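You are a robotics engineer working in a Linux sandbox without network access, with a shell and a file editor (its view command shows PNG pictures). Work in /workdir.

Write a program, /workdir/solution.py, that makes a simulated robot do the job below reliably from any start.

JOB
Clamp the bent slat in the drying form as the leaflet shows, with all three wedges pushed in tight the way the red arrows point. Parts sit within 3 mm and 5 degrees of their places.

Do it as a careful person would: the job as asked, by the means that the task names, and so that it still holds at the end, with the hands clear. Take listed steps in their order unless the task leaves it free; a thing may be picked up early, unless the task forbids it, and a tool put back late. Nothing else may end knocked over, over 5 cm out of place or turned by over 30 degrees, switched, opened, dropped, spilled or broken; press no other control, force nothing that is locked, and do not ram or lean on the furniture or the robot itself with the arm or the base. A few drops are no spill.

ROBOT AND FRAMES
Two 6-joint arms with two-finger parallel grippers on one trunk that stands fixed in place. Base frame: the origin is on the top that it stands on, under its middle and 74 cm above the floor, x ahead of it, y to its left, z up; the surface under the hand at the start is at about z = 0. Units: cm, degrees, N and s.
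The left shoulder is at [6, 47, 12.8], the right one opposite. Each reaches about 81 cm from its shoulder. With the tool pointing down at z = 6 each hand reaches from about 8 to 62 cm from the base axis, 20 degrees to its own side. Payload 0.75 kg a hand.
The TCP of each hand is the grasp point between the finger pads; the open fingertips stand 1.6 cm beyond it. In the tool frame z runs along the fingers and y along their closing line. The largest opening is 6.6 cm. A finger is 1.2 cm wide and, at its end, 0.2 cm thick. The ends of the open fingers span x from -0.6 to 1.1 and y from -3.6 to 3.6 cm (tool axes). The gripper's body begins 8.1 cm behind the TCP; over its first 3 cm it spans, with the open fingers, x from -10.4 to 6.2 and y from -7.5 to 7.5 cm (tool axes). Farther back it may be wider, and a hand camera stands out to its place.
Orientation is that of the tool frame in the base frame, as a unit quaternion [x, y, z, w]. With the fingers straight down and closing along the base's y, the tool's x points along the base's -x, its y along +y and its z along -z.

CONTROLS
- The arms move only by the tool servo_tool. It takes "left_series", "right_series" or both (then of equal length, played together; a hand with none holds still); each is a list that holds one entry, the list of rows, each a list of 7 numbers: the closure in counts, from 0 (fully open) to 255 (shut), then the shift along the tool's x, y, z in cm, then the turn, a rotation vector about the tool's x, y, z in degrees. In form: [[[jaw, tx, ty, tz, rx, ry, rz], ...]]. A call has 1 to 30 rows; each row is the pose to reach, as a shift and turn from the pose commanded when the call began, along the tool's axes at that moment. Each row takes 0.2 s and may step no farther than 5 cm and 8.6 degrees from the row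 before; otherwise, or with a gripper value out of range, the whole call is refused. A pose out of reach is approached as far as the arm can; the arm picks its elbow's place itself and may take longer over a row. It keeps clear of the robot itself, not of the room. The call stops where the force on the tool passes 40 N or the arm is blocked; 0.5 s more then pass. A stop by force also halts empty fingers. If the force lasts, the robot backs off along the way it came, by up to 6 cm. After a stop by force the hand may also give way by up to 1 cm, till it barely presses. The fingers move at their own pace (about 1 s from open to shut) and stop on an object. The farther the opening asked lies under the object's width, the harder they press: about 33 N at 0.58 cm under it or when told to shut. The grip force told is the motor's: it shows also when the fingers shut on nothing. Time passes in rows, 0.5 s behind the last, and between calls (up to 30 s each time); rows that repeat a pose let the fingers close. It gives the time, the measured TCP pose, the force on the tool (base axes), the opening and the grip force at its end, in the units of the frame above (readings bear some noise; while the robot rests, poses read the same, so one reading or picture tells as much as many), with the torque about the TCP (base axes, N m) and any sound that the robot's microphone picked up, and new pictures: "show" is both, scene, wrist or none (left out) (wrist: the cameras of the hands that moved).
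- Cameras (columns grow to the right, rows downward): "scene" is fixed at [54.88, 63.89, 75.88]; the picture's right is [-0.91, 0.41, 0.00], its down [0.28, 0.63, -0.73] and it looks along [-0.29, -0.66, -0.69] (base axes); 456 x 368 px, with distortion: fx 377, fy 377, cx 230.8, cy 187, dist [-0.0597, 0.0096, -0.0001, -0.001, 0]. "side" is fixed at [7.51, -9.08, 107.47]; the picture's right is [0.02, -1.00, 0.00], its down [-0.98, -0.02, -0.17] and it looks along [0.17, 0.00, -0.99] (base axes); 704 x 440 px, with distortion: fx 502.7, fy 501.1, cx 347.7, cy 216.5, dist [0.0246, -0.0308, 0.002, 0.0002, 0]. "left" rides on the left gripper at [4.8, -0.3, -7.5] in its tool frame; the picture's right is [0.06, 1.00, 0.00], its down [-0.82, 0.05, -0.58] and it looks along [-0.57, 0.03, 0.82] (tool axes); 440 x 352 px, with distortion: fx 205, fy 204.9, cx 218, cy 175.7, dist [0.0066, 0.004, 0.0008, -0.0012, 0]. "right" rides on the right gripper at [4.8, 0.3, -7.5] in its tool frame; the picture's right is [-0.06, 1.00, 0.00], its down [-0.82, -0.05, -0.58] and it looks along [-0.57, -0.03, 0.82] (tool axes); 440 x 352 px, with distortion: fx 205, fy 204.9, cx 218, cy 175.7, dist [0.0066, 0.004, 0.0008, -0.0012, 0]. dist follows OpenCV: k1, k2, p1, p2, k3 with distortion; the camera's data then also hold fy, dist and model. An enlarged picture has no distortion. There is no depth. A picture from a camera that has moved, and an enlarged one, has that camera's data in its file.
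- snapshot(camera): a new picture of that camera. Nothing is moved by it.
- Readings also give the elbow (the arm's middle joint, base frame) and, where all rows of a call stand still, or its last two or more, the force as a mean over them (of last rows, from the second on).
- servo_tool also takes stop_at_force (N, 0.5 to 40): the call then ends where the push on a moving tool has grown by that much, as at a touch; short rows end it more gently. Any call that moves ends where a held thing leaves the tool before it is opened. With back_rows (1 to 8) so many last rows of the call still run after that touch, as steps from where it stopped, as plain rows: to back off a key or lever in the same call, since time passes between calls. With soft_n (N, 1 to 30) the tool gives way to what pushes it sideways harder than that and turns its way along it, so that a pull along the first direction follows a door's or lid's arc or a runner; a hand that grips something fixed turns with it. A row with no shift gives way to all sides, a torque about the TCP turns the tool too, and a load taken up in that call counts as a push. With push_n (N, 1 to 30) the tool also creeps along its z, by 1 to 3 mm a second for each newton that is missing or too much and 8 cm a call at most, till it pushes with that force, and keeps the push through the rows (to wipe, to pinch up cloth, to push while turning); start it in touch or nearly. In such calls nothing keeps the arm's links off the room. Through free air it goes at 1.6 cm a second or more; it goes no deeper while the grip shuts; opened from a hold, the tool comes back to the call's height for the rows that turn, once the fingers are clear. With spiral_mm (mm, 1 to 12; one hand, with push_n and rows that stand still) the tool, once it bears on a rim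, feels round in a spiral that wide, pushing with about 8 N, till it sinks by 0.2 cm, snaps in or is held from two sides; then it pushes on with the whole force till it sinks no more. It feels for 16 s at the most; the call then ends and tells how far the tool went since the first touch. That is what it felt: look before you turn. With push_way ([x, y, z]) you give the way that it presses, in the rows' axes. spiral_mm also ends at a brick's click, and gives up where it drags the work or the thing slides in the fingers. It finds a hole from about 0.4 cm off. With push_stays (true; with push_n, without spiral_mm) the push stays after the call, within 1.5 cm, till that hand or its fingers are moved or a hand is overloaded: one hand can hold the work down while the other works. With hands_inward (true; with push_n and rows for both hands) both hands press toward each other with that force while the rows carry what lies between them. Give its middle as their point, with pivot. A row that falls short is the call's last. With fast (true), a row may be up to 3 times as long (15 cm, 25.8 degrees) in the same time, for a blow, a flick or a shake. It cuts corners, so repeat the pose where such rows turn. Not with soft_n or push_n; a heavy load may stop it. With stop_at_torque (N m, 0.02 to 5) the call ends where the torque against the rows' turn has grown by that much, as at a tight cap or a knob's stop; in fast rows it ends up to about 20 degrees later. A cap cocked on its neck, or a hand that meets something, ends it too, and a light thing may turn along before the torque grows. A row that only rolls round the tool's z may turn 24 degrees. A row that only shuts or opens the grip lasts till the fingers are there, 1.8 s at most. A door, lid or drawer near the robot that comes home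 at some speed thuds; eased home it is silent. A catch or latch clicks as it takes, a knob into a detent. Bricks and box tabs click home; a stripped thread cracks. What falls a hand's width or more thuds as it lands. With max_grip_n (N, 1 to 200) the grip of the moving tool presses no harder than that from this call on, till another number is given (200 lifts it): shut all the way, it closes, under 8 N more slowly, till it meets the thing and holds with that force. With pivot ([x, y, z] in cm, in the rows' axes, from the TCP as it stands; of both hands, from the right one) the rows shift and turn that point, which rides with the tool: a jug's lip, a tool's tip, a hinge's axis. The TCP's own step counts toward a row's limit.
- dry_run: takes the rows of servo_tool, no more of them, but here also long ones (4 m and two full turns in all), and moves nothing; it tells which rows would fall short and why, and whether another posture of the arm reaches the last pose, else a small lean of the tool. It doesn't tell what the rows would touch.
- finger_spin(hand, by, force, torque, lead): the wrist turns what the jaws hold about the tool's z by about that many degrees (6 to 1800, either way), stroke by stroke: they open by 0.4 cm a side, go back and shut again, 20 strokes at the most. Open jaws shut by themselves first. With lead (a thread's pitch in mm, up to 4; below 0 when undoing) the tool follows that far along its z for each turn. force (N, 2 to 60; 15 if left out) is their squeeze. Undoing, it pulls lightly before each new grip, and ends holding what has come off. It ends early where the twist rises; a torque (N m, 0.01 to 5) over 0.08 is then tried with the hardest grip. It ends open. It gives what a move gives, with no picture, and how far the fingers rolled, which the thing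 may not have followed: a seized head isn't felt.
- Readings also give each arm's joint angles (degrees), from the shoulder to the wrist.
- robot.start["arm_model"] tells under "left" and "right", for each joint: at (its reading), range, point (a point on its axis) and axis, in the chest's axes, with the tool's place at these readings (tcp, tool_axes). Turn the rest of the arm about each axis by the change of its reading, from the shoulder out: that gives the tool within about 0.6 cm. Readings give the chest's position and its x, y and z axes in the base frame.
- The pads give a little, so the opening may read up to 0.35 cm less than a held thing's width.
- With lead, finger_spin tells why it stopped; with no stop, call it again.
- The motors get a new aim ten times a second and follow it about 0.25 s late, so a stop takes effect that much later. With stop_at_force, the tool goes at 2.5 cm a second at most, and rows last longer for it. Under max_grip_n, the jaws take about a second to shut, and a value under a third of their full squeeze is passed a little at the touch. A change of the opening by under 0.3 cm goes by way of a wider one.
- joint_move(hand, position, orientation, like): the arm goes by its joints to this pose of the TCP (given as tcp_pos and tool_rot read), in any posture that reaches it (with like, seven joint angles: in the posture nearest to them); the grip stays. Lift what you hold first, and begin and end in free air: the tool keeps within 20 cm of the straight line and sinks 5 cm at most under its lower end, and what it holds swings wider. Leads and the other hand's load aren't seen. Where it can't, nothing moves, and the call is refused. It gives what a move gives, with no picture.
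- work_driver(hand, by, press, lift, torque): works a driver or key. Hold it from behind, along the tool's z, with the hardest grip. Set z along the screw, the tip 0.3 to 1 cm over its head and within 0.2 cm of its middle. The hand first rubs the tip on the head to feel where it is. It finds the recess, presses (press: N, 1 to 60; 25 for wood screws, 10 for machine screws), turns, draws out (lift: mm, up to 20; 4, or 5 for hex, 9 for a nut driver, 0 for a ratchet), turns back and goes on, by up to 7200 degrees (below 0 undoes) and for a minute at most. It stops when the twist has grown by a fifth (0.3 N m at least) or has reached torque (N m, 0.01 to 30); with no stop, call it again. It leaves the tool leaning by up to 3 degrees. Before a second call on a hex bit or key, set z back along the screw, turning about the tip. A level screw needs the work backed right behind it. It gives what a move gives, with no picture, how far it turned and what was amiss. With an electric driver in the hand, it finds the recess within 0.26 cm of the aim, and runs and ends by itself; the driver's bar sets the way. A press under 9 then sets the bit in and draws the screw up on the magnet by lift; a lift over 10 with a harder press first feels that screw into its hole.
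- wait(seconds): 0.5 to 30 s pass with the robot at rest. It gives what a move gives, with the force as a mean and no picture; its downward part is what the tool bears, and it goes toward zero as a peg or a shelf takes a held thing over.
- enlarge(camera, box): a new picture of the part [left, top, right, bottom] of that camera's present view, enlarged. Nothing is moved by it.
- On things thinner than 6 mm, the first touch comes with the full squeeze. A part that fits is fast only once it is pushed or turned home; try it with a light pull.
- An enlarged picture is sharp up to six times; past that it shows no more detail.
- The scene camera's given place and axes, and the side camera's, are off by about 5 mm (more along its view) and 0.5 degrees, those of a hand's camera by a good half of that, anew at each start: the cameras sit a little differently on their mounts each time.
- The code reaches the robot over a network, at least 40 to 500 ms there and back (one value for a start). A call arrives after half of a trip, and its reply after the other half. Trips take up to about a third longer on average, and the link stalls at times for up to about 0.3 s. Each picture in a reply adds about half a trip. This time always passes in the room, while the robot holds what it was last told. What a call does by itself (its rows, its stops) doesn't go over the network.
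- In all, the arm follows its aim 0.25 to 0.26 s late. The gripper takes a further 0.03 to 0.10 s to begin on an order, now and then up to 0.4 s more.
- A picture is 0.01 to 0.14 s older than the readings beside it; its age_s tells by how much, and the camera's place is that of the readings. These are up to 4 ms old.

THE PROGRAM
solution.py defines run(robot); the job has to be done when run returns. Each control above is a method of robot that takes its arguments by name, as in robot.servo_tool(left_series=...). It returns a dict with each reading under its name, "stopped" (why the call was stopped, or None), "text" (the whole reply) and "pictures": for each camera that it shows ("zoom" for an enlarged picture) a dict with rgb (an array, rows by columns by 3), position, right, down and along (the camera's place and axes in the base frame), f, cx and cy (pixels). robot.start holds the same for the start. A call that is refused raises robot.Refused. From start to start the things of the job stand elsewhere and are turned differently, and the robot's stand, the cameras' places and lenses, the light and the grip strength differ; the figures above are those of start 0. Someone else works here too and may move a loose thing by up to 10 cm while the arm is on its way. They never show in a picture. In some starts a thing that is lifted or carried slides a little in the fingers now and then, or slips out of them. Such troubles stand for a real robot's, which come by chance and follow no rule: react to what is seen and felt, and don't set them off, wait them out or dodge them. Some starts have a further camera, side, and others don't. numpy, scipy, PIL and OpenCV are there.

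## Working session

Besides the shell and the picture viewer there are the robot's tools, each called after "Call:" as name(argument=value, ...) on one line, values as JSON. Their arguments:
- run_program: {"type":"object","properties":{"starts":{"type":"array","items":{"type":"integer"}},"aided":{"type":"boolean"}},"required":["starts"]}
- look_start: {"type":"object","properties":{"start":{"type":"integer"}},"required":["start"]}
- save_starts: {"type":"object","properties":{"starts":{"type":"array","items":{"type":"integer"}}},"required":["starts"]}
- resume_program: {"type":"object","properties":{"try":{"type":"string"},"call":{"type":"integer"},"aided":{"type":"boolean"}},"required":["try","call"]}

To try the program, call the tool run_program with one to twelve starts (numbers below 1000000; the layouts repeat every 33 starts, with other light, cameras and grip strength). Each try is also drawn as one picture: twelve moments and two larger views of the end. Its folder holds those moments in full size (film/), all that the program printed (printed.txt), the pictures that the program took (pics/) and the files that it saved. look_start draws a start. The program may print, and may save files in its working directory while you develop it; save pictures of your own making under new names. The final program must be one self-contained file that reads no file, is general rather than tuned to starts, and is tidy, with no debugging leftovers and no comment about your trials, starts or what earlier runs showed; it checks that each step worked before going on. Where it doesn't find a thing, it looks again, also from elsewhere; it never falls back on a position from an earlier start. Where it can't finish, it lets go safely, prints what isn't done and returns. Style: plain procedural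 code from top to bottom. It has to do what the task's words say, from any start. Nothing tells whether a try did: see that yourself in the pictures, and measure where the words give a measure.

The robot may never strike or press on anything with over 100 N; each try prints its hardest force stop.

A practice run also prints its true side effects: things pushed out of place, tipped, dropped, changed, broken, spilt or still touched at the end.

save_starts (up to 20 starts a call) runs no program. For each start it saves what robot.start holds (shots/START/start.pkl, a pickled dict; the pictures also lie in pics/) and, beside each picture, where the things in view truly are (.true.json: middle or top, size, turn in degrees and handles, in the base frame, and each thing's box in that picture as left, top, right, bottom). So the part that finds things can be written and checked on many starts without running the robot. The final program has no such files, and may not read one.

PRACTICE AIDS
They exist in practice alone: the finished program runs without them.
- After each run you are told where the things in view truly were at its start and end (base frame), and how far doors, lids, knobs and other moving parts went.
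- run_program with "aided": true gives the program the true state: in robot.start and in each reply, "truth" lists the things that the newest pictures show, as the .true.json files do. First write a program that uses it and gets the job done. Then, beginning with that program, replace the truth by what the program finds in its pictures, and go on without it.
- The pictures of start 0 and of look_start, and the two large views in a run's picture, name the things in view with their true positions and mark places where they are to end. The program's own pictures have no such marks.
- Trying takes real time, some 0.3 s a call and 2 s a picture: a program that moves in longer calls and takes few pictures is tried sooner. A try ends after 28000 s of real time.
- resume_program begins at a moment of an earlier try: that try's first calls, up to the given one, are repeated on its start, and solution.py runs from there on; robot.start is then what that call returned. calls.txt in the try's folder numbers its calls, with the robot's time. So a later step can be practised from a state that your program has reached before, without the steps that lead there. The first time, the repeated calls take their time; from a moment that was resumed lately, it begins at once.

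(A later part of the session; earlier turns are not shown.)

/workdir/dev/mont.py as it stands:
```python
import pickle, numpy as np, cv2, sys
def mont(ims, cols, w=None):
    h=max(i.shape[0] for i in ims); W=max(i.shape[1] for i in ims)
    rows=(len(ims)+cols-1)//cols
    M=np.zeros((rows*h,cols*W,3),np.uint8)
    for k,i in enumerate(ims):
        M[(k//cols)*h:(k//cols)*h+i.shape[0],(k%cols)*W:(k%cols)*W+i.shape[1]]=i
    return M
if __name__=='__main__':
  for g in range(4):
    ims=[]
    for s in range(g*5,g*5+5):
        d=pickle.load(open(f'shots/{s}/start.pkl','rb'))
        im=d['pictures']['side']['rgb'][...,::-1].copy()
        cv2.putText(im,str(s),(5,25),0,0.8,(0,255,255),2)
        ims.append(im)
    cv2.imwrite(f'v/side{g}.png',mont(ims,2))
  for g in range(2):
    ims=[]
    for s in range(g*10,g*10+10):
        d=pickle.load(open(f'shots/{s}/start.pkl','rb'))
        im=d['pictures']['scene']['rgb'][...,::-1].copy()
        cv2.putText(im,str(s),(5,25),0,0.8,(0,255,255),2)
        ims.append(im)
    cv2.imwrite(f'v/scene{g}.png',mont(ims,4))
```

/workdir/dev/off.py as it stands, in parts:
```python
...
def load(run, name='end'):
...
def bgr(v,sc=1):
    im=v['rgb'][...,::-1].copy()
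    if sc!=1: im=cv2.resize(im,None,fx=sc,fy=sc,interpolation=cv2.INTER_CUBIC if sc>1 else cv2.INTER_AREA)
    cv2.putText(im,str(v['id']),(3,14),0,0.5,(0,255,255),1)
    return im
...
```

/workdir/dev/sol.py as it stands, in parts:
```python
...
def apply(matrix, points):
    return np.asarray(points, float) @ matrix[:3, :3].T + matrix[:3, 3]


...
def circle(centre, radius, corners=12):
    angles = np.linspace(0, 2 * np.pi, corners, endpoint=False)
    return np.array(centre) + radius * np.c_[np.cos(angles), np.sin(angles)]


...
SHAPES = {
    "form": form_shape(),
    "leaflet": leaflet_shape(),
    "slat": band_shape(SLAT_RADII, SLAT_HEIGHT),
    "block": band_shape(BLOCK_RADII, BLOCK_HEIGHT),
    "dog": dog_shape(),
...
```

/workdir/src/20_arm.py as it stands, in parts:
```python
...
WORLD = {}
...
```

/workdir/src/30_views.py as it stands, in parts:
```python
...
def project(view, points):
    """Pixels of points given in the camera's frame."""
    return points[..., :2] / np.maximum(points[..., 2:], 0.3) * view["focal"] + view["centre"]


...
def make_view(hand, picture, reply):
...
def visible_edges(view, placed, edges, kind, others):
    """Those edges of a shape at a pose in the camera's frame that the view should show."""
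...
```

```bash
cd /workdir && cat runs/010_start7/out.txt | cut -c1-260; cat > dev/fits.py <<'E'
import sys; sys.path.insert(0,'/workdir/dev')
from off import *
# fits.py run view ids...  : overlays the last fit of each kind in these views
d=pickle.load(open(f'/workdir/runs/{sys.argv[1]}/end.pkl','rb')); WORLD.update(d['W']); ims=[]
for k in map(int,sys.argv[2:]):
    hand,pic,rep=d['views'][k]; v=make_view(hand,pic,rep); v['id']=k
    f=v['focal']; M=np.array([[f[0],0,pic['cx']],[0,f[1],pic['cy']],[0,0,1]]); v['rgb']=cv2.undistort(pic['rgb'],M,np.array(pic.get('dist',np.zeros(5)),float))
    v['rgb']=np.uint8(255*(v['rgb']/255.)**0.75); sc=1.2; im=bgr(v,sc); last={}
    for kind,pl,share,n in d['fits']:
        for i,placed in pl:
            if i==k: last[kind]=placed
    for kind,placed in last.items():
        e=visible_edges(v,placed,SHAPES[kind]['edges'],kind,())
        if len(e):
            for u in project(v,apply(placed,e[:,:3])): cv2.circle(im,tuple(np.int32((u+0.5)*sc*16-8)),9,(255,120,0) if kind=='form' else (0,255,0),-1,cv2.LINE_AA,4)
    ims.append(im)
cv2.imwrite('/workdir/v/a.png',mont(ims,3))
E
```

```text
  87.8   search stand [0, 4, 5, 6] ['[ 35.21 -24.87   1.11] yaw 0.4 tilt 0.3 t0.76'] cpu 2.1
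  87.8   search slat [0, 4, 5, 6] ['[35.66 24.23  2.51] yaw -82.2 tilt 0.0 t0.49'] cpu 3.6
  87.8   search block [0, 4, 5, 6] ['[42.69 37.28  1.39] yaw 73.4 tilt 0.5 t0.74'] cpu 1.4
  87.8   search wedge [0, 4, 5, 6] ['[ 38.21 -42.13   1.9 ] yaw -113.1 tilt 0.2 t0.77', '[ 28.59 -37.12   1.96] yaw -26.5 tilt 0.2 t0.77', '[ 18.76 -24.99   1.92] yaw 24.7 tilt 0.1 t0.72'] cpu 2.6
  87.8   search dog [0, 4, 5, 6] ['[ 24.68 -15.76   3.61] yaw -138.3 tilt 0.2 t0.73', '[ 19.26 -11.18   3.71] yaw 113.7 tilt 0.2 t0.68', '[48.53 -4.32  3.65] yaw -170.3 tilt 0.3 t0.53'] cpu 7.1
  87.8   plan slat [35.66 24.23  2.51] cost 1.0 left 7 True cpu 0.7
  87.8  PICK slat left [36.38 24.33  4.3 ] yaw -172.2 tilt 14.0 -> [33.39 -0.66  6.98] yaw -89.5 tilt 14.0
 111.6    lies slat True v[19] share 0.78 n 73 change [-0.06 -0.36 -0.06  0.01  0.11  0.18]
 115.9    lies slat True v[20] share 0.77 n 74 change [-0.05 -0.01 -0.03  0.02  0.12  0.1 ]
 125.0  pick slat True opening 1.09
 130.5    in hand v[21] share 1.00 n 42 change [-0.04  0.03  0.17  1.25  4.46 -0.43] opening 1.09
 130.5    form v[21] share 1.00 n 90 [ 0.1   0.08  0.02 -0.02  0.03  0.18]
 140.6     settle left left 0.25 [-0.03 -0.1   0.45] in 6.1 s
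 142.4  let go left [-1.48 -0.04  5.58] yaw -0.1 tilt 0.6 F [0.7, 0.5, 1.7]
 155.2    form v[22] share 0.90 n 286 [-0.05  0.05 -0.    0.1  -0.03 -0.08]
 155.2    lies slat True v[22] share 0.72 n 122 change [-0.04  0.53  0.15  0.8  -1.68  1.2 ]
 155.2  ERROR slat None [-1.47  0.45  0.38  0.21 -2.05  1.17]
 155.2  push slat left [32.21 -0.6   5.53] yaw -172.6 tilt 28.9 length 1.47
 172.6     send left {'push_n': 4} moved [ 0.53 -0.36 -0.11] F [-4.9, 5.8, -0.2]  []
 181.3    form v[23] share 0.92 n 257 [-0.03  0.06 -0.    0.07 -0.01 -0.07]
 181.3    lies slat True v[23] share 0.61 n 103 change [-0.25 -0.27 -0.05 -0.5  -2.1  -1.3 ]
 181.3  ERROR slat None [-0.34  0.13  0.33 -0.31 -4.14 -0.06]
 181.3   plan block [42.69 37.28  1.39] cost 2.4 left 15 True cpu 0.5
 181.3  PICK block left [42.86 37.21  2.55] yaw 163.3 tilt 7.0 -> [30.3  -1.59  5.25] yaw 90.5 tilt 7.0
 188.0    lies block True v[24] share 0.97 n 85 change [ 0.16 -0.02 -0.02 -0.04  0.07  0.08]
 192.3    lies block True v[25] share 0.97 n 87 change [-0.   -0.06 -0.05 -0.03  0.1   0.04]
 200.4  pick block True opening 1.93
 205.7    in hand v[26] share 0.97 n 66 change [-0.15 -0.04  0.09 -0.07 -0.39  0.37] opening 1.93
 205.7    form v[26] share 0.97 n 29 [0. 0. 0. 0. 0. 0.]
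 214.9  let go left [-4.61 -0.06  4.52] yaw -0.2 tilt 0.7 F [1.5, -0.9, -0.1]
 224.2    form v[27] share 0.89 n 181 [ 0.05  0.04  0.01  0.12 -0.02  0.02]
 224.2    lies block False v[27] share 0.96 n 123 change [ 0.  0.  0. -0. -0.  0.]
Traceback (most recent call last):
  File "solution.py", line 1715, in guarded
    try: fn(robot)
         ~~^^^^^^^
  File "solution.py", line 1720, in job
    begin(robot); do_job()
                  ~~~~~~^^
  File "solution.py", line 1662, in do_job
    lay_band("block")
    ~~~~~~~~^^^^^^^^^
  File "solution.py", line 1587, in lay_band
    error = error_of(thing, None, 30, hands)
  File "solution.py", line 1692, in g
    t = time.process_time(); r = f(*a, **k); WORLD['cpu'] = time.process_time() - t
                                 ~^^^^^^^^^
  File "solution.py", line 1573, in error_of
    raise Trouble(f"the {thing['kind']} isn't seen where it was put")
<run_path>.Trouble: the block isn't seen where it was put
 224.2 PRINT    t = time.process_time(); r = f(*a, **k); WORLD['cpu'] = time.process_time() - t
                                 ~^^^^^^^^^
  File "solution.py", line 1573, in error_of
    raise Trouble(f"the {thing['kind']} isn't seen where it was put")
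<run_path>.Trouble: the block isn't seen where it was put

 224.2 form [35.   -1.37 -0.17  0.48] cpu 36
```

```bash
cd /workdir && wc -l src/* && python3 dev/fits.py 010_start7 19 21 22 23 26 27
```

```text
  271 src/10_geometry.py
  313 src/20_arm.py
  251 src/30_views.py
  276 src/40_finding.py
  161 src/50_planning.py
  244 src/60_handling.py
  155 src/90_run.py
 1671 total
```

View /workdir/v/a.png

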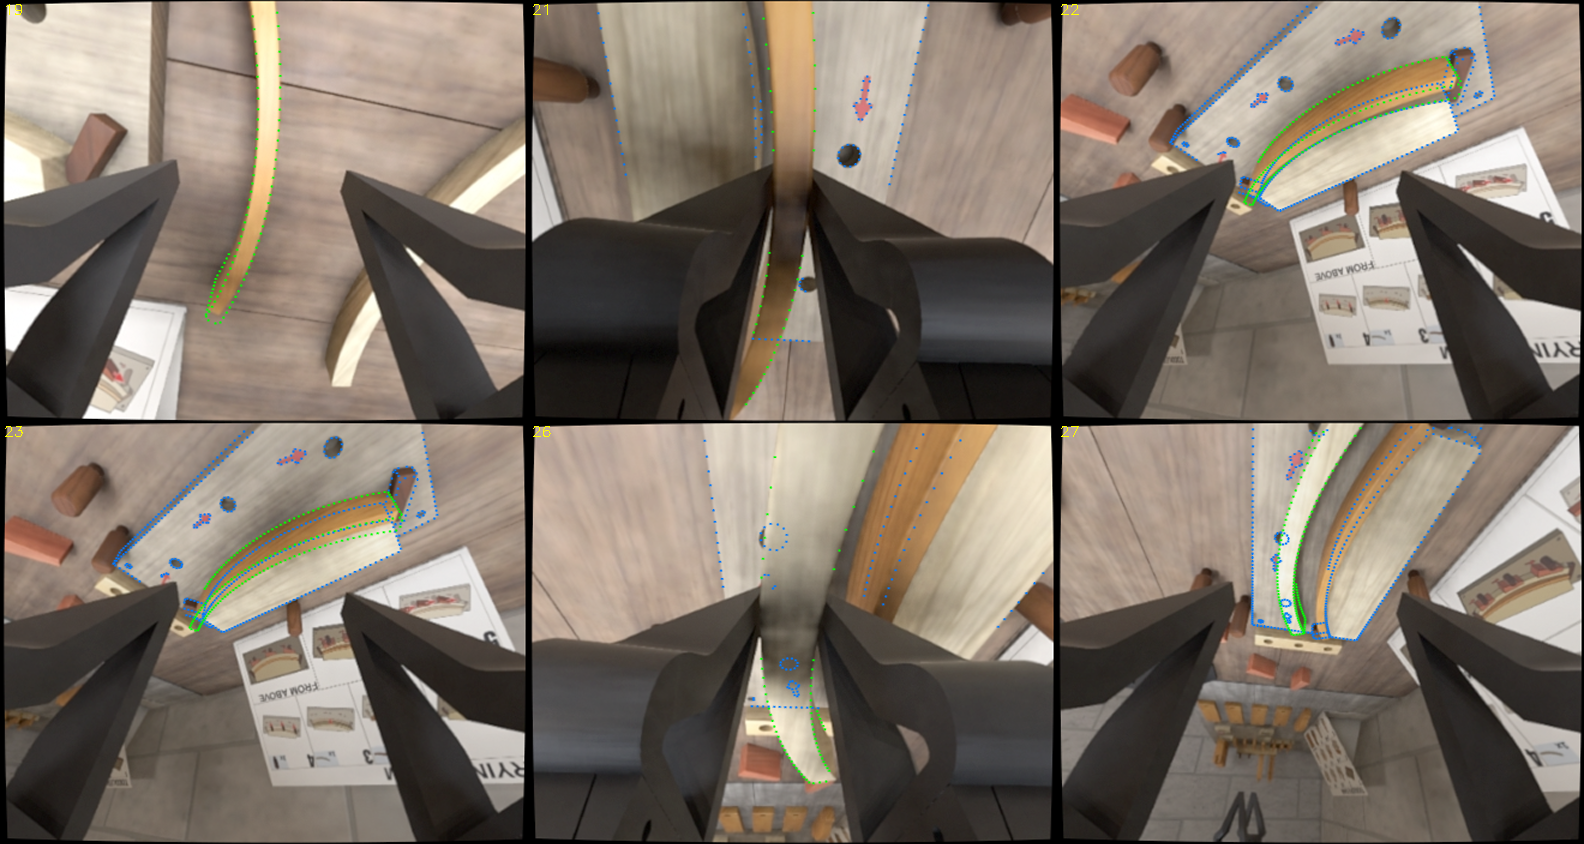

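```bash
cd /workdir && ls && wc -l src/*.py dev/*.py && cat dev/build.sh
```

```text
__pycache__
dev
pics
runs
shots
solution.py
src
start0
v
   271 src/10_geometry.py
   313 src/20_arm.py
   251 src/30_views.py
   276 src/40_finding.py
   161 src/50_planning.py
   244 src/60_handling.py
   155 src/90_run.py
    51 dev/base0.py
    34 dev/cal1.py
    37 dev/cal2.py
    34 dev/cal3.py
    15 dev/det.py
    14 dev/det2.py
    67 dev/dims.py
    61 dev/dims2.py
    42 dev/fing.py
    17 dev/fits.py
    35 dev/fr.py
    16 dev/gmm.py
    18 dev/gmm2.py
    19 dev/hand.py
    47 dev/hook.py
     8 dev/lay.py
    10 dev/m.py
    25 dev/mont.py
    45 dev/off.py
  1671 dev/sol.py
    15 dev/stats.py
    49 dev/stats2.py
    20 dev/t_close.py
     3 dev/t_job.py
    21 dev/t_survey.py
    27 dev/tri.py
   110 dev/vis0.py
  4182 total
#!/bin/bash
cd /workdir; cat src/*.py > solution.py
if [ -n "$1" ]; then cat dev/hook.py dev/$1 >> solution.py; fi
cat src/*.py > dev/sol.py; python3 -m py_compile solution.py
```

```bash
cd /workdir && cat src/10_geometry.py src/20_arm.py
```

```text
"""Clamps the bent slat in the drying form, in the leaflet's order: slat, curved block, three dogs, three wedges.

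The hand cameras find the form, which also serves to calibrate both arms, and then the loose parts. Each part is
measured before it is gripped, again in the hand, and once more in its place. Poses are 4 x 4 matrices in the true
base frame; units are cm, degrees and N.
"""
import itertools

import cv2
import numpy as np
from numpy.linalg import inv, norm
from scipy.ndimage import gaussian_filter1d
from scipy.spatial.transform import Rotation


class Trouble(Exception):
    """A step can't be finished; the text says what is amiss."""


# ---------------------------------------------------------------- poses

def rot_x(angle):
    c, s = np.cos(np.radians(angle)), np.sin(np.radians(angle))
    return np.array([[1, 0, 0], [0, c, -s], [0, s, c]])


def rot_y(angle):
    c, s = np.cos(np.radians(angle)), np.sin(np.radians(angle))
    return np.array([[c, 0, s], [0, 1, 0], [-s, 0, c]])


def rot_z(angle):
    c, s = np.cos(np.radians(angle)), np.sin(np.radians(angle))
    return np.array([[c, -s, 0], [s, c, 0], [0, 0, 1]])


def rot_vec(vector):
    return cv2.Rodrigues(np.radians(np.array(vector, float)))[0]


def pose(rotation=np.eye(3), position=(0, 0, 0)):
    matrix = np.eye(4)
    matrix[:3, :3], matrix[:3, 3] = rotation, position
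    return matrix


def shift(*vector):
    return pose(position=np.ravel(vector))


def twist(six):
    return pose(rot_vec(six[3:6]), six[:3])


def untwist(matrix):
    return np.r_[matrix[:3, 3], Rotation.from_matrix(matrix[:3, :3]).as_rotvec(degrees=True)]


def apply(matrix, points):
    return np.asarray(points, float) @ matrix[:3, :3].T + matrix[:3, 3]


def unit(vectors):
    return vectors / (norm(vectors, axis=-1, keepdims=True) + 1e-12)


def bearing(vector):
    return np.degrees(np.arctan2(vector[1], vector[0]))


def wrap(angle):
    return (angle + 180) % 360 - 180


def pointing_down(yaw, tilt=0.0):
    """Tool axes with the camera looking towards yaw; a positive tilt makes it look more steeply down."""
    return rot_z(yaw) @ rot_y(180 + tilt)


# ---------------------------------------------------------------- shapes
# A solid is an upright prism: (outline counter-clockwise, bottom, top).
# A row of edges is: point, direction, and the normals of the two faces that meet there.
# A row of skin is: point, normal, area.

BOARD_TOP = 2.75
ARC_CENTRE = 30.6
ARC_HALF_ANGLE = 27.05
SLAT_RADII, SLAT_HEIGHT = (30.0, 31.2), 5.2
BLOCK_RADII, BLOCK_HEIGHT = (31.2, 33.2), 3.0
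STATIONS = (18.0, 0.0, -18.0)
HOLES = np.array([[-3.81, 11.41], [-5.66, 0.25], [-3.98, -10.93]])
DOG_RADIUS, DOG_LENGTH, PIN_LENGTH = 1.2, 7.6, 2.0
DOG_PROFILE = [(0, 0), (0.57, 0), (0.79, 0.28), (0.79, PIN_LENGTH), (DOG_RADIUS, PIN_LENGTH), (DOG_RADIUS, 7.2),
               (0.88, DOG_LENGTH), (0, DOG_LENGTH)]
WEDGE_OUTLINE, WEDGE_HEIGHT = np.array([[-3.2, -1.2], [3.2, -0.56], [3.2, 0.56], [-3.2, 1.2]]), 4.2
SHEET_HALF_WIDTH, SHEET_LENGTH, SHEET_LEAN, LEAFLET_DEPTH = 21.0, 29.7, 27.0, 19.3


def rectangle(x0, x1, y0, y1):
    return np.array([[x0, y0], [x1, y0], [x1, y1], [x0, y1]], float)


def circle(centre, radius, corners=12):
    angles = np.linspace(0, 2 * np.pi, corners, endpoint=False)
    return np.array(centre) + radius * np.c_[np.cos(angles), np.sin(angles)]


def arc(centre_x, radius, half_angle, pieces=18):
    angles = np.radians(np.linspace(-half_angle, half_angle, pieces + 1))
    return np.c_[centre_x - radius * np.cos(angles), -radius * np.sin(angles)]


def station_frame(angle, radius, height=0.0):
    """A frame on the form's arc, with x along the red arrows and y away from the former."""
    return shift(ARC_CENTRE, 0, height) @ pose(rot_z(90 - angle)) @ shift(0, radius, 0)


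def prism_edges(outline, bottom, top, spacing=0.5):
    """Edges of a prism; with no bottom, those of a mark drawn at the height top."""
    sides = np.roll(outline, -1, 0) - outline
    along = np.c_[unit(sides), np.zeros(len(sides))]
    out = along @ rot_z(90)
    rows = []
    for k, side in enumerate(sides):
        count = max(1, round(norm(side) / spacing))
        for point in outline[k] + np.outer((np.arange(count) + 0.5) / count, side):
            rows.append([*point, top, *along[k], 0, 0, 1, *(out[k] if bottom is not None else (0, 0, -1))])
            if bottom is not None:
                rows.append([*point, bottom, *along[k], 0, 0, -1, *out[k]])
        if bottom is not None and along[k] @ along[k - 1] < 0.9:
            for z in np.arange(bottom + spacing / 2, top, spacing):
                rows.append([*outline[k], z, 0, 0, 1, *out[k - 1], *out[k]])
    return np.array(rows)


def face_skin(corners, spacing):
    """Skin of a four-sided face whose corners run counter-clockwise as seen from outside."""
    a, b, c, d = np.array(corners, float)
    wide, high = max(1, round(norm(b - a + c - d) / 2 / spacing)), max(1, round(norm(d - a) / spacing))
    area = np.cross(c - a, d - b) / 2
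    return [[*((a + (b - a) * u) * (1 - v) + (d + (c - d) * u) * v), *unit(area), norm(area) / wide / high]
            for u in (np.arange(wide) + 0.5) / wide for v in (np.arange(high) + 0.5) / high]


def prism_shape(outline, height, spacing, edge_spacing):
    """A loose part that is a prism; its outline pairs off from both ends into four-sided pieces."""
    low = np.c_[outline, np.full(len(outline), -height / 2)]
    high = low * [1, 1, -1]
    skin = []
    for k in range(len(outline)):
        skin += face_skin([low[k - 1], low[k], high[k], high[k - 1]], spacing)
    for k in range(len(outline) // 2 - 1):
        skin += face_skin(high[[k, k + 1, -k - 2, -k - 1]], spacing)
        skin += face_skin(low[[-k - 1, -k - 2, k + 1, k]], spacing)
    return {"solids": [(outline, -height / 2, height / 2)], "skin": np.array(skin),
            "edges": prism_edges(outline, -height / 2, height / 2, edge_spacing)}


def band_shape(radii, height):
    """The slat or the block; its origin lies in the middle of the wood, with x towards the arc's centre."""
    middle = np.mean(radii)
    outline = np.r_[arc(middle, radii[1], ARC_HALF_ANGLE), arc(middle, radii[0], ARC_HALF_ANGLE)[::-1]]
    return prism_shape(outline, height, 1.3, 0.5)


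def dog_shape():
    """The dog, with its origin in its middle and z towards its head."""
    profile = np.array([[r, 0, z - DOG_LENGTH / 2] for r, z in DOG_PROFILE])
    normals = unit(np.diff(profile, axis=0)) @ rot_y(-90)
    edges, skin = [], []
    for k, (a, b) in enumerate(zip(profile, profile[1:])):
        for angle in range(0, 360, 15):
            here, before, after = rot_z(angle), rot_z(angle - 7.5), rot_z(angle + 7.5)
            if k:
                edges.append(np.r_[here @ a, here[:, 1], here @ normals[k - 1], here @ normals[k]])
            for part in np.arange(0.15, abs(b[2] - a[2]), 0.3) / norm(b - a):
                edges.append(np.r_[here @ (a + (b - a) * part), here @ unit(b - a),
                                   before @ normals[k], after @ normals[k]])
        for angle in range(0, 360, 36):
            here, after = rot_z(angle), rot_z(angle + 36)
            skin += face_skin([here @ a, after @ a, after @ b, here @ b], 0.9)
    shoulder = PIN_LENGTH - DOG_LENGTH / 2
    return {"edges": np.array(edges), "skin": np.array(skin),
            "solids": [(circle((0, 0), DOG_RADIUS - 0.02), shoulder, DOG_LENGTH / 2 - 0.5),
                       (circle((0, 0), 0.78), shoulder, DOG_LENGTH / 2),
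                       (circle((0, 0), 0.7, 8), 0.2 - DOG_LENGTH / 2, shoulder)]}


def form_shape():
    """The form, with its origin on the table under the board's middle and x from the holes to the former."""
    solids = [(rectangle(-8.98, 8.98, -18, 18), 0, BOARD_TOP),
              (np.r_[arc(ARC_CENTRE - 0.03, 30.0, 26.98), [[8.23, -13.61], [8.23, 13.61]]], BOARD_TOP, 6.0)]
    for side in (1, -1):
        stop = np.c_[rectangle(*sorted((0, side * 1.5)), 28.65, 33.2), np.zeros(4)]
        solids.append((apply(station_frame(side * 27.58, 0), stop)[:, :2], BOARD_TOP, 4.8))
    marks = [circle(hole, 0.805) for hole in HOLES]
    marks += [circle(screw, 0.41, 6) for screw in itertools.product((7.57, -7.57), (16.615, -16.615))]
    arrow = [[-4.79, 0.2], [-4.79, -0.2], [-3.21, -0.2], [-3.21, -0.69], [-2.02, 0], [-3.21, 0.69], [-3.21, 0.2]]
    marks += [apply(station_frame(angle, 36.66), np.c_[arrow, np.zeros(7)])[:, :2] for angle in STATIONS]
    edges = [prism_edges(*solid, 0.6) for solid in solids] + [prism_edges(mark, None, BOARD_TOP) for mark in marks]
    return {"solids": solids, "edges": np.vstack(edges)}


def leaflet_shape():
    """The leaflet's easel, with its origin in the middle of the front foot, x to the back, y up and z along it."""
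    up = rot_z(-SHEET_LEAN)[:, 1]
    facing = rot_z(-SHEET_LEAN) @ [-1, 0, 0]
    skin = []
    for inset, weight in ((0.75, 1), (-0.75, -1)):
        spots = [(inset, z) for z in np.linspace(-19, 19, 14)]
        spots += [(rise, side * (SHEET_HALF_WIDTH - inset)) for rise in range(2, 24, 3) for side in (1, -1)]
        skin += [[*(up * rise + [0, 0, z]), *facing, weight] for rise, z in spots]
    outline = np.array([[0, 0], [LEAFLET_DEPTH, 0], up[:2] * SHEET_LENGTH])
    return {"solids": [(outline, -SHEET_HALF_WIDTH, SHEET_HALF_WIDTH)], "skin": np.array(skin)}


SHAPES = {
    "form": form_shape(),
    "leaflet": leaflet_shape(),
    "slat": band_shape(SLAT_RADII, SLAT_HEIGHT),
    "block": band_shape(BLOCK_RADII, BLOCK_HEIGHT),
    "dog": dog_shape(),
    "wedge": prism_shape(WEDGE_OUTLINE, WEDGE_HEIGHT, 0.9, 0.3),
    "stand": prism_shape(rectangle(-8.5, 8.5, -1.8, 1.8), 2.6, 1.3, 0.5),
}


def cross_2d(a, b):
    return a[..., 0] * b[..., 1] - a[..., 1] * b[..., 0]


def first_hit(thing, origin, rays):
    """How far along each ray, in lengths of that ray, the thing is met."""
    local = inv(thing["pose"])
    origin, all_rays = apply(local, origin), rays @ local[:3, :3].T + 1e-9
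    nearest = np.full(len(rays), np.inf)
    for outline, bottom, top in SHAPES[thing["kind"]]["solids"]:
        box = (np.array([[*outline.min(0), bottom], [*outline.max(0), top]]) - origin)[:, None] / all_rays
        near = np.maximum(box.min(0).max(1), 0) < box.max(0).min(1)
        if not near.any():
            continue
        rays = all_rays[near]
        sides, corners = np.roll(outline, -1, 0) - outline, outline - origin[:2]
        across = cross_2d(rays[:, None], sides) + 1e-12
        far, along = cross_2d(corners, sides) / across, cross_2d(corners, rays[:, None]) / across
        crossing, z = (along >= 0) & (along < 1), origin[2] + far * rays[:, 2:]
        hit = np.where(crossing & (far > 0) & (z > bottom) & (z < top), far, np.inf).min(1)
        for level in (bottom, top):
            reach = (level - origin[2]) / rays[:, 2]
            inside = (crossing & (far > reach[:, None])).sum(1) % 2 == 1
            hit = np.where(inside & (reach > 0), np.minimum(hit, reach), hit)
        nearest[near] = np.minimum(nearest[near], hit)
    return nearest


def distance_to(thing, points, within=7.0):
    """Signed distance of points from a thing, told up to about the distance within."""
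    points = apply(inv(thing["pose"]), points)
    nearest = np.full(len(points), within)
    for outline, bottom, top in SHAPES[thing["kind"]]["solids"]:
        near = ((points > np.r_[outline.min(0), bottom] - within) & (points < np.r_[outline.max(0), top] + within)).all(1)
        if near.any():
            sides, offsets = np.roll(outline, -1, 0) - outline, points[near, None, :2] - outline
            along = np.clip((offsets * sides).sum(2) / (sides * sides).sum(1), 0, 1)
            flat = norm(offsets - along[..., None] * sides, axis=2).min(1)
            spans = (offsets[..., 1] >= 0) != (offsets[..., 1] >= sides[:, 1])
            inside = (spans & (cross_2d(sides, offsets) * sides[:, 1] > 0)).sum(1) % 2 == 1
            flat, high = np.where(inside, -flat, flat), np.maximum(bottom - points[near, 2], points[near, 2] - top)
            gap = np.hypot(np.maximum(flat, 0), np.maximum(high, 0)) + np.minimum(np.maximum(flat, high), 0)
            nearest[near] = np.minimum(nearest[near], gap)
    return nearest


# ---------------------------------------------------------------- the arms and their calibration
# Joints: heading, shoulder, elbow, forearm roll, wrist pitch, tool spin.
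# The calibration holds the form's x, y, z and yaw, then for each arm six joint offsets and its camera's mount error.

SHOULDER = {"left": np.array([6, 47, 12.8]), "right": np.array([6, -47, 12.8])}
UPPER_ARM, FOREARM, HAND_LENGTH, ELBOW_BEND = 30.6, 30.0, 20.0, 11.25
JOINT_LOW, JOINT_HIGH = np.array([-150, -98, 31, -110, 18, -166]), np.array([150, 67, 168, 110, 121, 166])
HALF_PLAY = np.array([0.11, 0.5, 0.33, 0.1, 0.15, 0.15])
OFFSETS = {"left": slice(4, 10), "right": slice(16, 22)}
MOUNT = {"left": slice(10, 16), "right": slice(22, 28)}
CALIBRATION_SPREAD = np.array([20, 20, 0.15, 30] + 2 * [1.0, 0.5, 0.5, 2.5, 2.5, 2.5, 0.2, 0.2, 0.4, 0.25, 0.25, 0.25])
OTHER = {"left": "right", "right": "left"}
FULL_OPENING = 6.6
FINGERTIP = np.array([0.37, 0, 1.53])
CAMERA = np.array([4.8, 0, -7.5])

WORLD = {}


def elbow_of(hand, joints):
    return SHOULDER[hand] + rot_z(joints[0]) @ rot_y(joints[1] + ELBOW_BEND)[:, 2] * UPPER_ARM


def forward(hand, joints):
    forearm = rot_z(joints[0]) @ rot_y(joints[1] + joints[2])
    axes = forearm @ rot_z(joints[3]) @ rot_y(joints[4]) @ rot_z(joints[5])
    return pose(axes, elbow_of(hand, joints) + forearm[:, 2] * FOREARM + axes[:, 2] * HAND_LENGTH)


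def inverse(hand, tool):
    """Joint angles for a tool pose; out of reach, the elbow comes out straight."""
    wrist = tool[:3, 3] - HAND_LENGTH * tool[:3, 2] - SHOULDER[hand]
    out, far = np.hypot(*wrist[:2]), norm(wrist)
    upper = np.arctan2(out, wrist[2]) - np.arccos(min(1, (UPPER_ARM ** 2 + far ** 2 - FOREARM ** 2) / (2 * UPPER_ARM * far)))
    fore = np.degrees(np.arctan2(out - UPPER_ARM * np.sin(upper), wrist[2] - UPPER_ARM * np.cos(upper)))
    upper, heading = np.degrees(upper) - ELBOW_BEND, bearing(wrist)
    rest = (rot_z(heading) @ rot_y(fore)).T @ tool[:3, :3]
    return np.array([heading, upper, fore - upper, bearing(rest[:, 2]), np.degrees(np.arccos(np.clip(rest[2, 2], -1, 1))),
                     bearing([-rest[2, 0], rest[2, 1]])])


def joint_margin(hand, tool):
    """Degrees left to the nearest joint limit; below zero where the pose is out of reach."""
    joints = inverse(hand, tool) - WORLD["calibration"][OFFSETS[hand]]
    return min((joints - JOINT_LOW).min(), (JOINT_HIGH - joints).min())


def correction(hand, joints, calibration):
    """Turns a pose as read at these joint angles into the true one."""
    return forward(hand, joints + calibration[OFFSETS[hand]]) @ inv(forward(hand, joints))


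def read_pose(hand, reply):
    return pose(Rotation.from_quat(reply[hand + "_tool_rot"]).as_matrix(), reply[hand + "_tcp_pos"])


def tool_pose(hand):
    read = read_pose(hand, WORLD["reply"])
    return correction(hand, inverse(hand, read), WORLD["calibration"]) @ read


def opening(hand):
    return WORLD["reply"][hand + "_grip_width"]


def form_pose(calibration=None):
    calibration = WORLD["calibration"] if calibration is None else calibration
    return pose(rot_z(calibration[3]), calibration[:3])


def obstacles(skip=()):
    """The form and all things known, but for those held or named."""
    skip = [*skip, *WORLD["held"].values()]
    things = [{"kind": "form", "pose": form_pose()}] if WORLD["form_found"] else []
    return things + [thing for thing in WORLD["things"] if not any(thing is other for other in skip)]


# ---------------------------------------------------------------- clearance

def finger_section(z, width):
    """Least and greatest x, then inner and outer y, of a finger at a height z of the tool frame."""
    back = min(FINGERTIP[2] - z, 5.0)
    return -0.12 - 0.5 * back, 0.86 + 0.3 * back, width / 2 + 0.07 * back, width / 2 + 0.15 + 0.47 * back


def finger_points(width):
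    points = []
    for z in (FINGERTIP[2], 1.0, 0.4, -0.3, -1.2, -2.3, -3.5, -5.2):
        x0, x1, inner, outer = finger_section(z, width)
        points += [[x, side * y, z] for x in np.linspace(x0, x1, 3 if z > 0 else 4)
                   for y in (inner, outer) for side in (1, -1)]
    return np.array(points)


BODY_BALLS = np.array(
    [[x, y, z, 1.2] for x in (-2.4, -0.5, 1.4) for y in np.linspace(-6.5, 6.5, 8) for z in (-8.3, -10.3)]
    + [[x, y, z, 1.3] for x, z in ((-9.3, -9.3), (-7, -10.5), (-7.5, -12.5), (-5, -11.5)) for y in (-1.3, 1.3)]
    + [[5, 0, -8.3, 1.4], [3.5, 0, -8.6, 1.0]] + [[0, 0, z, 4.0] for z in (-14, -17, -20)])


def arm_balls(hand, tool, width):
    """The fingers, hand and forearm as rows of centre and radius."""
    elbow, wrist = elbow_of(hand, inverse(hand, tool)), apply(tool, [0, 0, -HAND_LENGTH])
    fingers = apply(tool, finger_points(width))
    return np.r_[np.c_[fingers, np.zeros(len(fingers))], np.c_[apply(tool, BODY_BALLS[:, :3]), BODY_BALLS[:, 3]],
                 np.c_[np.linspace(elbow, wrist, 6)[:-1], np.full(5, 4.0)]]


def room_distance(points):
    """Distance from the table, the wall behind the leaflet, the arms' feet and the trunk."""
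    gaps = [points[:, 2] - WORLD["calibration"][2], WORLD["wall"] - points[:, 0]]
    posts = [(0, 0, 5.8, 9.0), (-2, 0, 4.5, 80.0)]
    posts += [(6, y, radius, top) for y in (47, -47) for radius, top in ((10.3, 2.0), (6.8, 16.0))]
    for x, y, radius, top in posts:
        gaps.append(np.maximum(np.hypot(points[:, 0] - x, points[:, 1] - y) - radius, points[:, 2] - top))
    return np.min(gaps, axis=0)


def balls_clearance(balls, things):
    gaps = np.min([room_distance(balls[:, :3])] + [distance_to(thing, balls[:, :3]) for thing in things], axis=0)
    return (gaps - balls[:, 3]).min()


def arms_apart(hand, tool, other_tool):
    """Gap between the two arms, with each hand taken as a few large balls."""
    spots = np.array([[0, 0, -2, 4], [0, 4, -7, 4.5], [0, -4, -7, 4.5], [-7, 0, -11, 4.5], [2, 0, -9, 4.5], [0, 0, -15, 4.5]])
    both = []
    for side, placed in ((hand, tool), (OTHER[hand], other_tool)):
        forearm = np.linspace(elbow_of(side, inverse(side, placed)), apply(placed, [0, 0, -HAND_LENGTH]), 6)
        both.append(np.r_[np.c_[apply(placed, spots[:, :3]), spots[:, 3]], np.c_[forearm, np.full(6, 4.5)]])
    return (norm(both[0][:, None, :3] - both[1][:, :3], axis=2) - both[0][:, 3:] - both[1][:, 3]).min()


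def clearance(hand, tool, width):
    """Least gap around the arm, and what it holds, at a pose on its way."""
    balls = arm_balls(hand, tool, width)
    held = WORLD["held"].get(hand)
    if held:
        points = apply(tool @ held["in_hand"], SHAPES[held["kind"]]["edges"][::3, :3])
        balls = np.r_[balls, np.c_[points, np.zeros(len(points))]]
    return min(balls_clearance(balls, obstacles()), arms_apart(hand, tool, tool_pose(OTHER[hand])))


# ---------------------------------------------------------------- motion

def limited_rows(start, goals):
    """Goals with poses put in between wherever one row would step too far."""
    rows = []
    for goal in goals:
        step = untwist(inv(start) @ goal)
        count = int(max(norm(step[:3]) / 4.8, norm(step[3:]) / 8.2)) + 1
        rows += [start @ twist(step * (k + 1) / count) for k in range(count)]
        start = goal
    return rows


def send(hand, goals, **options):
    """Plays commanded poses and keeps track of where the command stands afterwards."""
    arm = WORLD["arms"][hand]
    goals, jaw = limited_rows(arm["command"], goals), int(round(255 * (1 - arm["jaw"] / FULL_OPENING)))
    while goals:
        rows = [untwist(inv(arm["command"]) @ goal) for goal in goals[:30]]
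        count = next((k for k, row in enumerate(rows) if norm(row[3:]) > 160), len(rows))
        series = [[[jaw, *map(float, row)] for row in rows[:count]]]
        reply = WORLD["reply"] = WORLD["robot"].servo_tool(**{hand + "_series": series}, **options)
        read, played, goals = read_pose(hand, reply), [arm["command"]] + goals[:count], goals[count:]
        arm["command"] = played[-1].copy()
        if reply["stopped"]:
            arm["command"] = min(played, key=lambda goal: norm(untwist(inv(goal) @ read) * [1, 1, 1, 0.3, 0.3, 0.3])).copy()
            goals = []
        if reply["stopped"] or "push_n" in options:
            arm["command"][:3, 3] = forward(hand, inverse(hand, read) + arm["bias"])[:3, 3]
        miss = untwist(inv(arm["command"]) @ read)
        if norm(miss[:3]) > 4 or norm(miss[3:]) > 6:
            arm["command"] = forward(hand, inverse(hand, read) + arm["bias"])
    return reply


def drive(hand, path, **options):
    """Moves through true poses, leading each joint by the play that friction gives it."""
    arm = WORLD["arms"][hand]
    start = joints = inverse(hand, read_pose(hand, WORLD["reply"]))
    lead = np.clip((inverse(hand, arm["command"]) - joints - arm["bias"]) / HALF_PLAY, -1, 1)
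    goals = []
    for tool in path:
        wanted = inverse(hand, tool) - WORLD["calibration"][OFFSETS[hand]]
        lead, joints = np.clip(lead + (wanted - joints) / 0.12, -1, 1), wanted
        goals.append(forward(hand, joints + arm["bias"] + lead * HALF_PLAY))
    reply = send(hand, goals, **options)
    if not reply["stopped"] and not options:
        reached = inverse(hand, read_pose(hand, reply))
        lag = inverse(hand, arm["command"]) - reached
        moved = (abs(lead) == 1) & (abs(reached - start) > 0.15) & (abs(joints - start) < 12)
        bias = np.where(moved, lag - lead * HALF_PLAY, np.clip(arm["bias"], lag - HALF_PLAY, lag + HALF_PLAY))
        arm["bias"] = np.clip(bias, -2.5, 2.5)
    return reply


def eased(length):
    """Shares of a way for each row, slow at both ends; length is the number of rows at full speed."""
    count = int(1.4 * length) + 2
    t = np.arange(1, count + 1) / count
    return t * t * (3 - 2 * t)


def straight(start, goal, step):
    way = untwist(inv(start) @ goal)
    return [start @ twist(way * share) for share in eased(max(norm(way[:3]) / step, norm(way[3:]) / 6))]


def move(hand, goal, step=2.0, **options):
    return drive(hand, straight(tool_pose(hand), goal, step), **options)


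def settle(hand, goal, tolerance=0.1, point=FINGERTIP, tries=6):
    """Corrects in free air till a point of the tool is within tolerance sideways; gives the miss that is left."""
    for attempt in range(tries + 1):
        miss = apply(goal, point) - apply(tool_pose(hand), point)
        size = norm(miss * [1, 1, 0.5])
        if size < tolerance or attempt == tries:
            return size
        drive(hand, [goal])


def set_jaw(hand, width):
    arm = WORLD["arms"][hand]
    arm["jaw"] = float(np.clip(width, 0, FULL_OPENING))
    return send(hand, [arm["command"]] * 3)


def way_state(hand, tool):
    """Wrist centre, yaw (unwound as the tool's spin joint has it) and tilt: the terms in which ways are laid."""
    level = tool[:3, :3] @ pointing_down(0).T
    yaw = bearing([level[0, 0] + level[1, 1], level[1, 0] - level[0, 1]])
    joints = inverse(hand, tool)
    yaw = joints[0] - joints[5] + wrap(yaw - joints[0] + joints[5])
    tilt = Rotation.from_matrix(pointing_down(yaw).T @ tool[:3, :3]).as_rotvec(degrees=True)
    return np.r_[apply(tool, [0, 0, -HAND_LENGTH]), yaw, tilt[:2]]


def way_pose(state):
    axes = pointing_down(state[3]) @ rot_vec([*state[4:], 0])
    return pose(axes, state[:3] + HAND_LENGTH * axes[:, 2])


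def raised(hand, state, height):
    """The state with its wrist at least that high, drawn in towards the shoulder where the reach asks for it."""
    wrist = np.r_[state[:2], max(state[2], height)] - SHOULDER[hand]
    wrist[:2] *= min(1, np.sqrt(max(59.0 ** 2 - wrist[2] ** 2, 1)) / norm(wrist[:2]))
    return np.r_[wrist + SHOULDER[hand], state[3:]]


def way_through(states):
    states = np.array(states)
    steps = np.diff(states, axis=0)
    lengths = np.maximum((norm(steps[:, :3], axis=1) + 0.35 * norm(steps[:, 4:], axis=1)) / 4.2, norm(steps[:, 3:], axis=1) / 7.5)
    marks = np.r_[0, np.cumsum(lengths + 1e-6)]
    return [way_pose(np.array([np.interp(share * marks[-1], marks, column) for column in states.T]))
            for share in eased(marks[-1])]


def plan_way(hand, goal):
    """The lowest simple way to the goal that keeps clear of everything, or else the clearest."""
    start = tool_pose(hand)
    width = max(opening(hand), WORLD["arms"][hand]["jaw"])
    wanted = min(2.0, clearance(hand, start, width) - 0.2, clearance(hand, goal, width) - 0.2)
    slack = min(0, joint_margin(hand, start), joint_margin(hand, goal)) - 2
    first, last = way_state(hand, start), way_state(hand, goal)
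    best = (-np.inf, None)
    for height, radius in itertools.product((0, 31, 34, 37, 41, 46, 52), (None, 36)):
        states = [first, raised(hand, first, height), raised(hand, last, height), last]
        if radius:
            middle = (states[1] + states[2]) / 2
            middle[:2] = SHOULDER[hand][:2] + radius * unit(middle[:2] - SHOULDER[hand][:2])
            states[2:2] = [np.r_[middle[:3], states[1][3:]], np.r_[middle[:3], states[2][3:]]]
        way, gap = way_through(states), np.inf
        for k, tool in enumerate(way):
            near_end = min(norm(tool[:3, 3] - end[:3, 3]) for end in (start, goal))
            gap = min(gap, clearance(hand, tool, width) - min(2.0, wanted + 0.15 * near_end),
                      (joint_margin(hand, tool) - slack) / 3)
            if gap < best[0]:
                break
        if gap >= 0:
            return way
        best = max(best, (gap, way), key=lambda entry: entry[0])
    if best[0] < -2.0:
        raise Trouble(f"the {hand} arm finds no clear way")
    return best[1]


def travel(hand, goal):
    """Goes to a pose in free air."""
    for _ in range(2):
        stopped = drive(hand, plan_way(hand, goal))["stopped"]
        miss = untwist(inv(goal) @ tool_pose(hand))
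        if stopped:
            raise Trouble(f"the {hand} arm was stopped on its way: {stopped}")
        if norm(miss[:3]) < 1.8 and norm(miss[3:]) < 4:
            return
    WORLD["shunned"].append((hand, goal))
    raise Trouble(f"the {hand} arm doesn't get to where it was sent")


def parking_pose(hand):
    side = np.sign(SHOULDER[hand][1])
    return pose(pointing_down(-20 * side), (30, 42 * side, 28))


def park(hand):
    if norm(tool_pose(hand)[:3, 3] - parking_pose(hand)[:3, 3]) > 3:
        travel(hand, parking_pose(hand))
```

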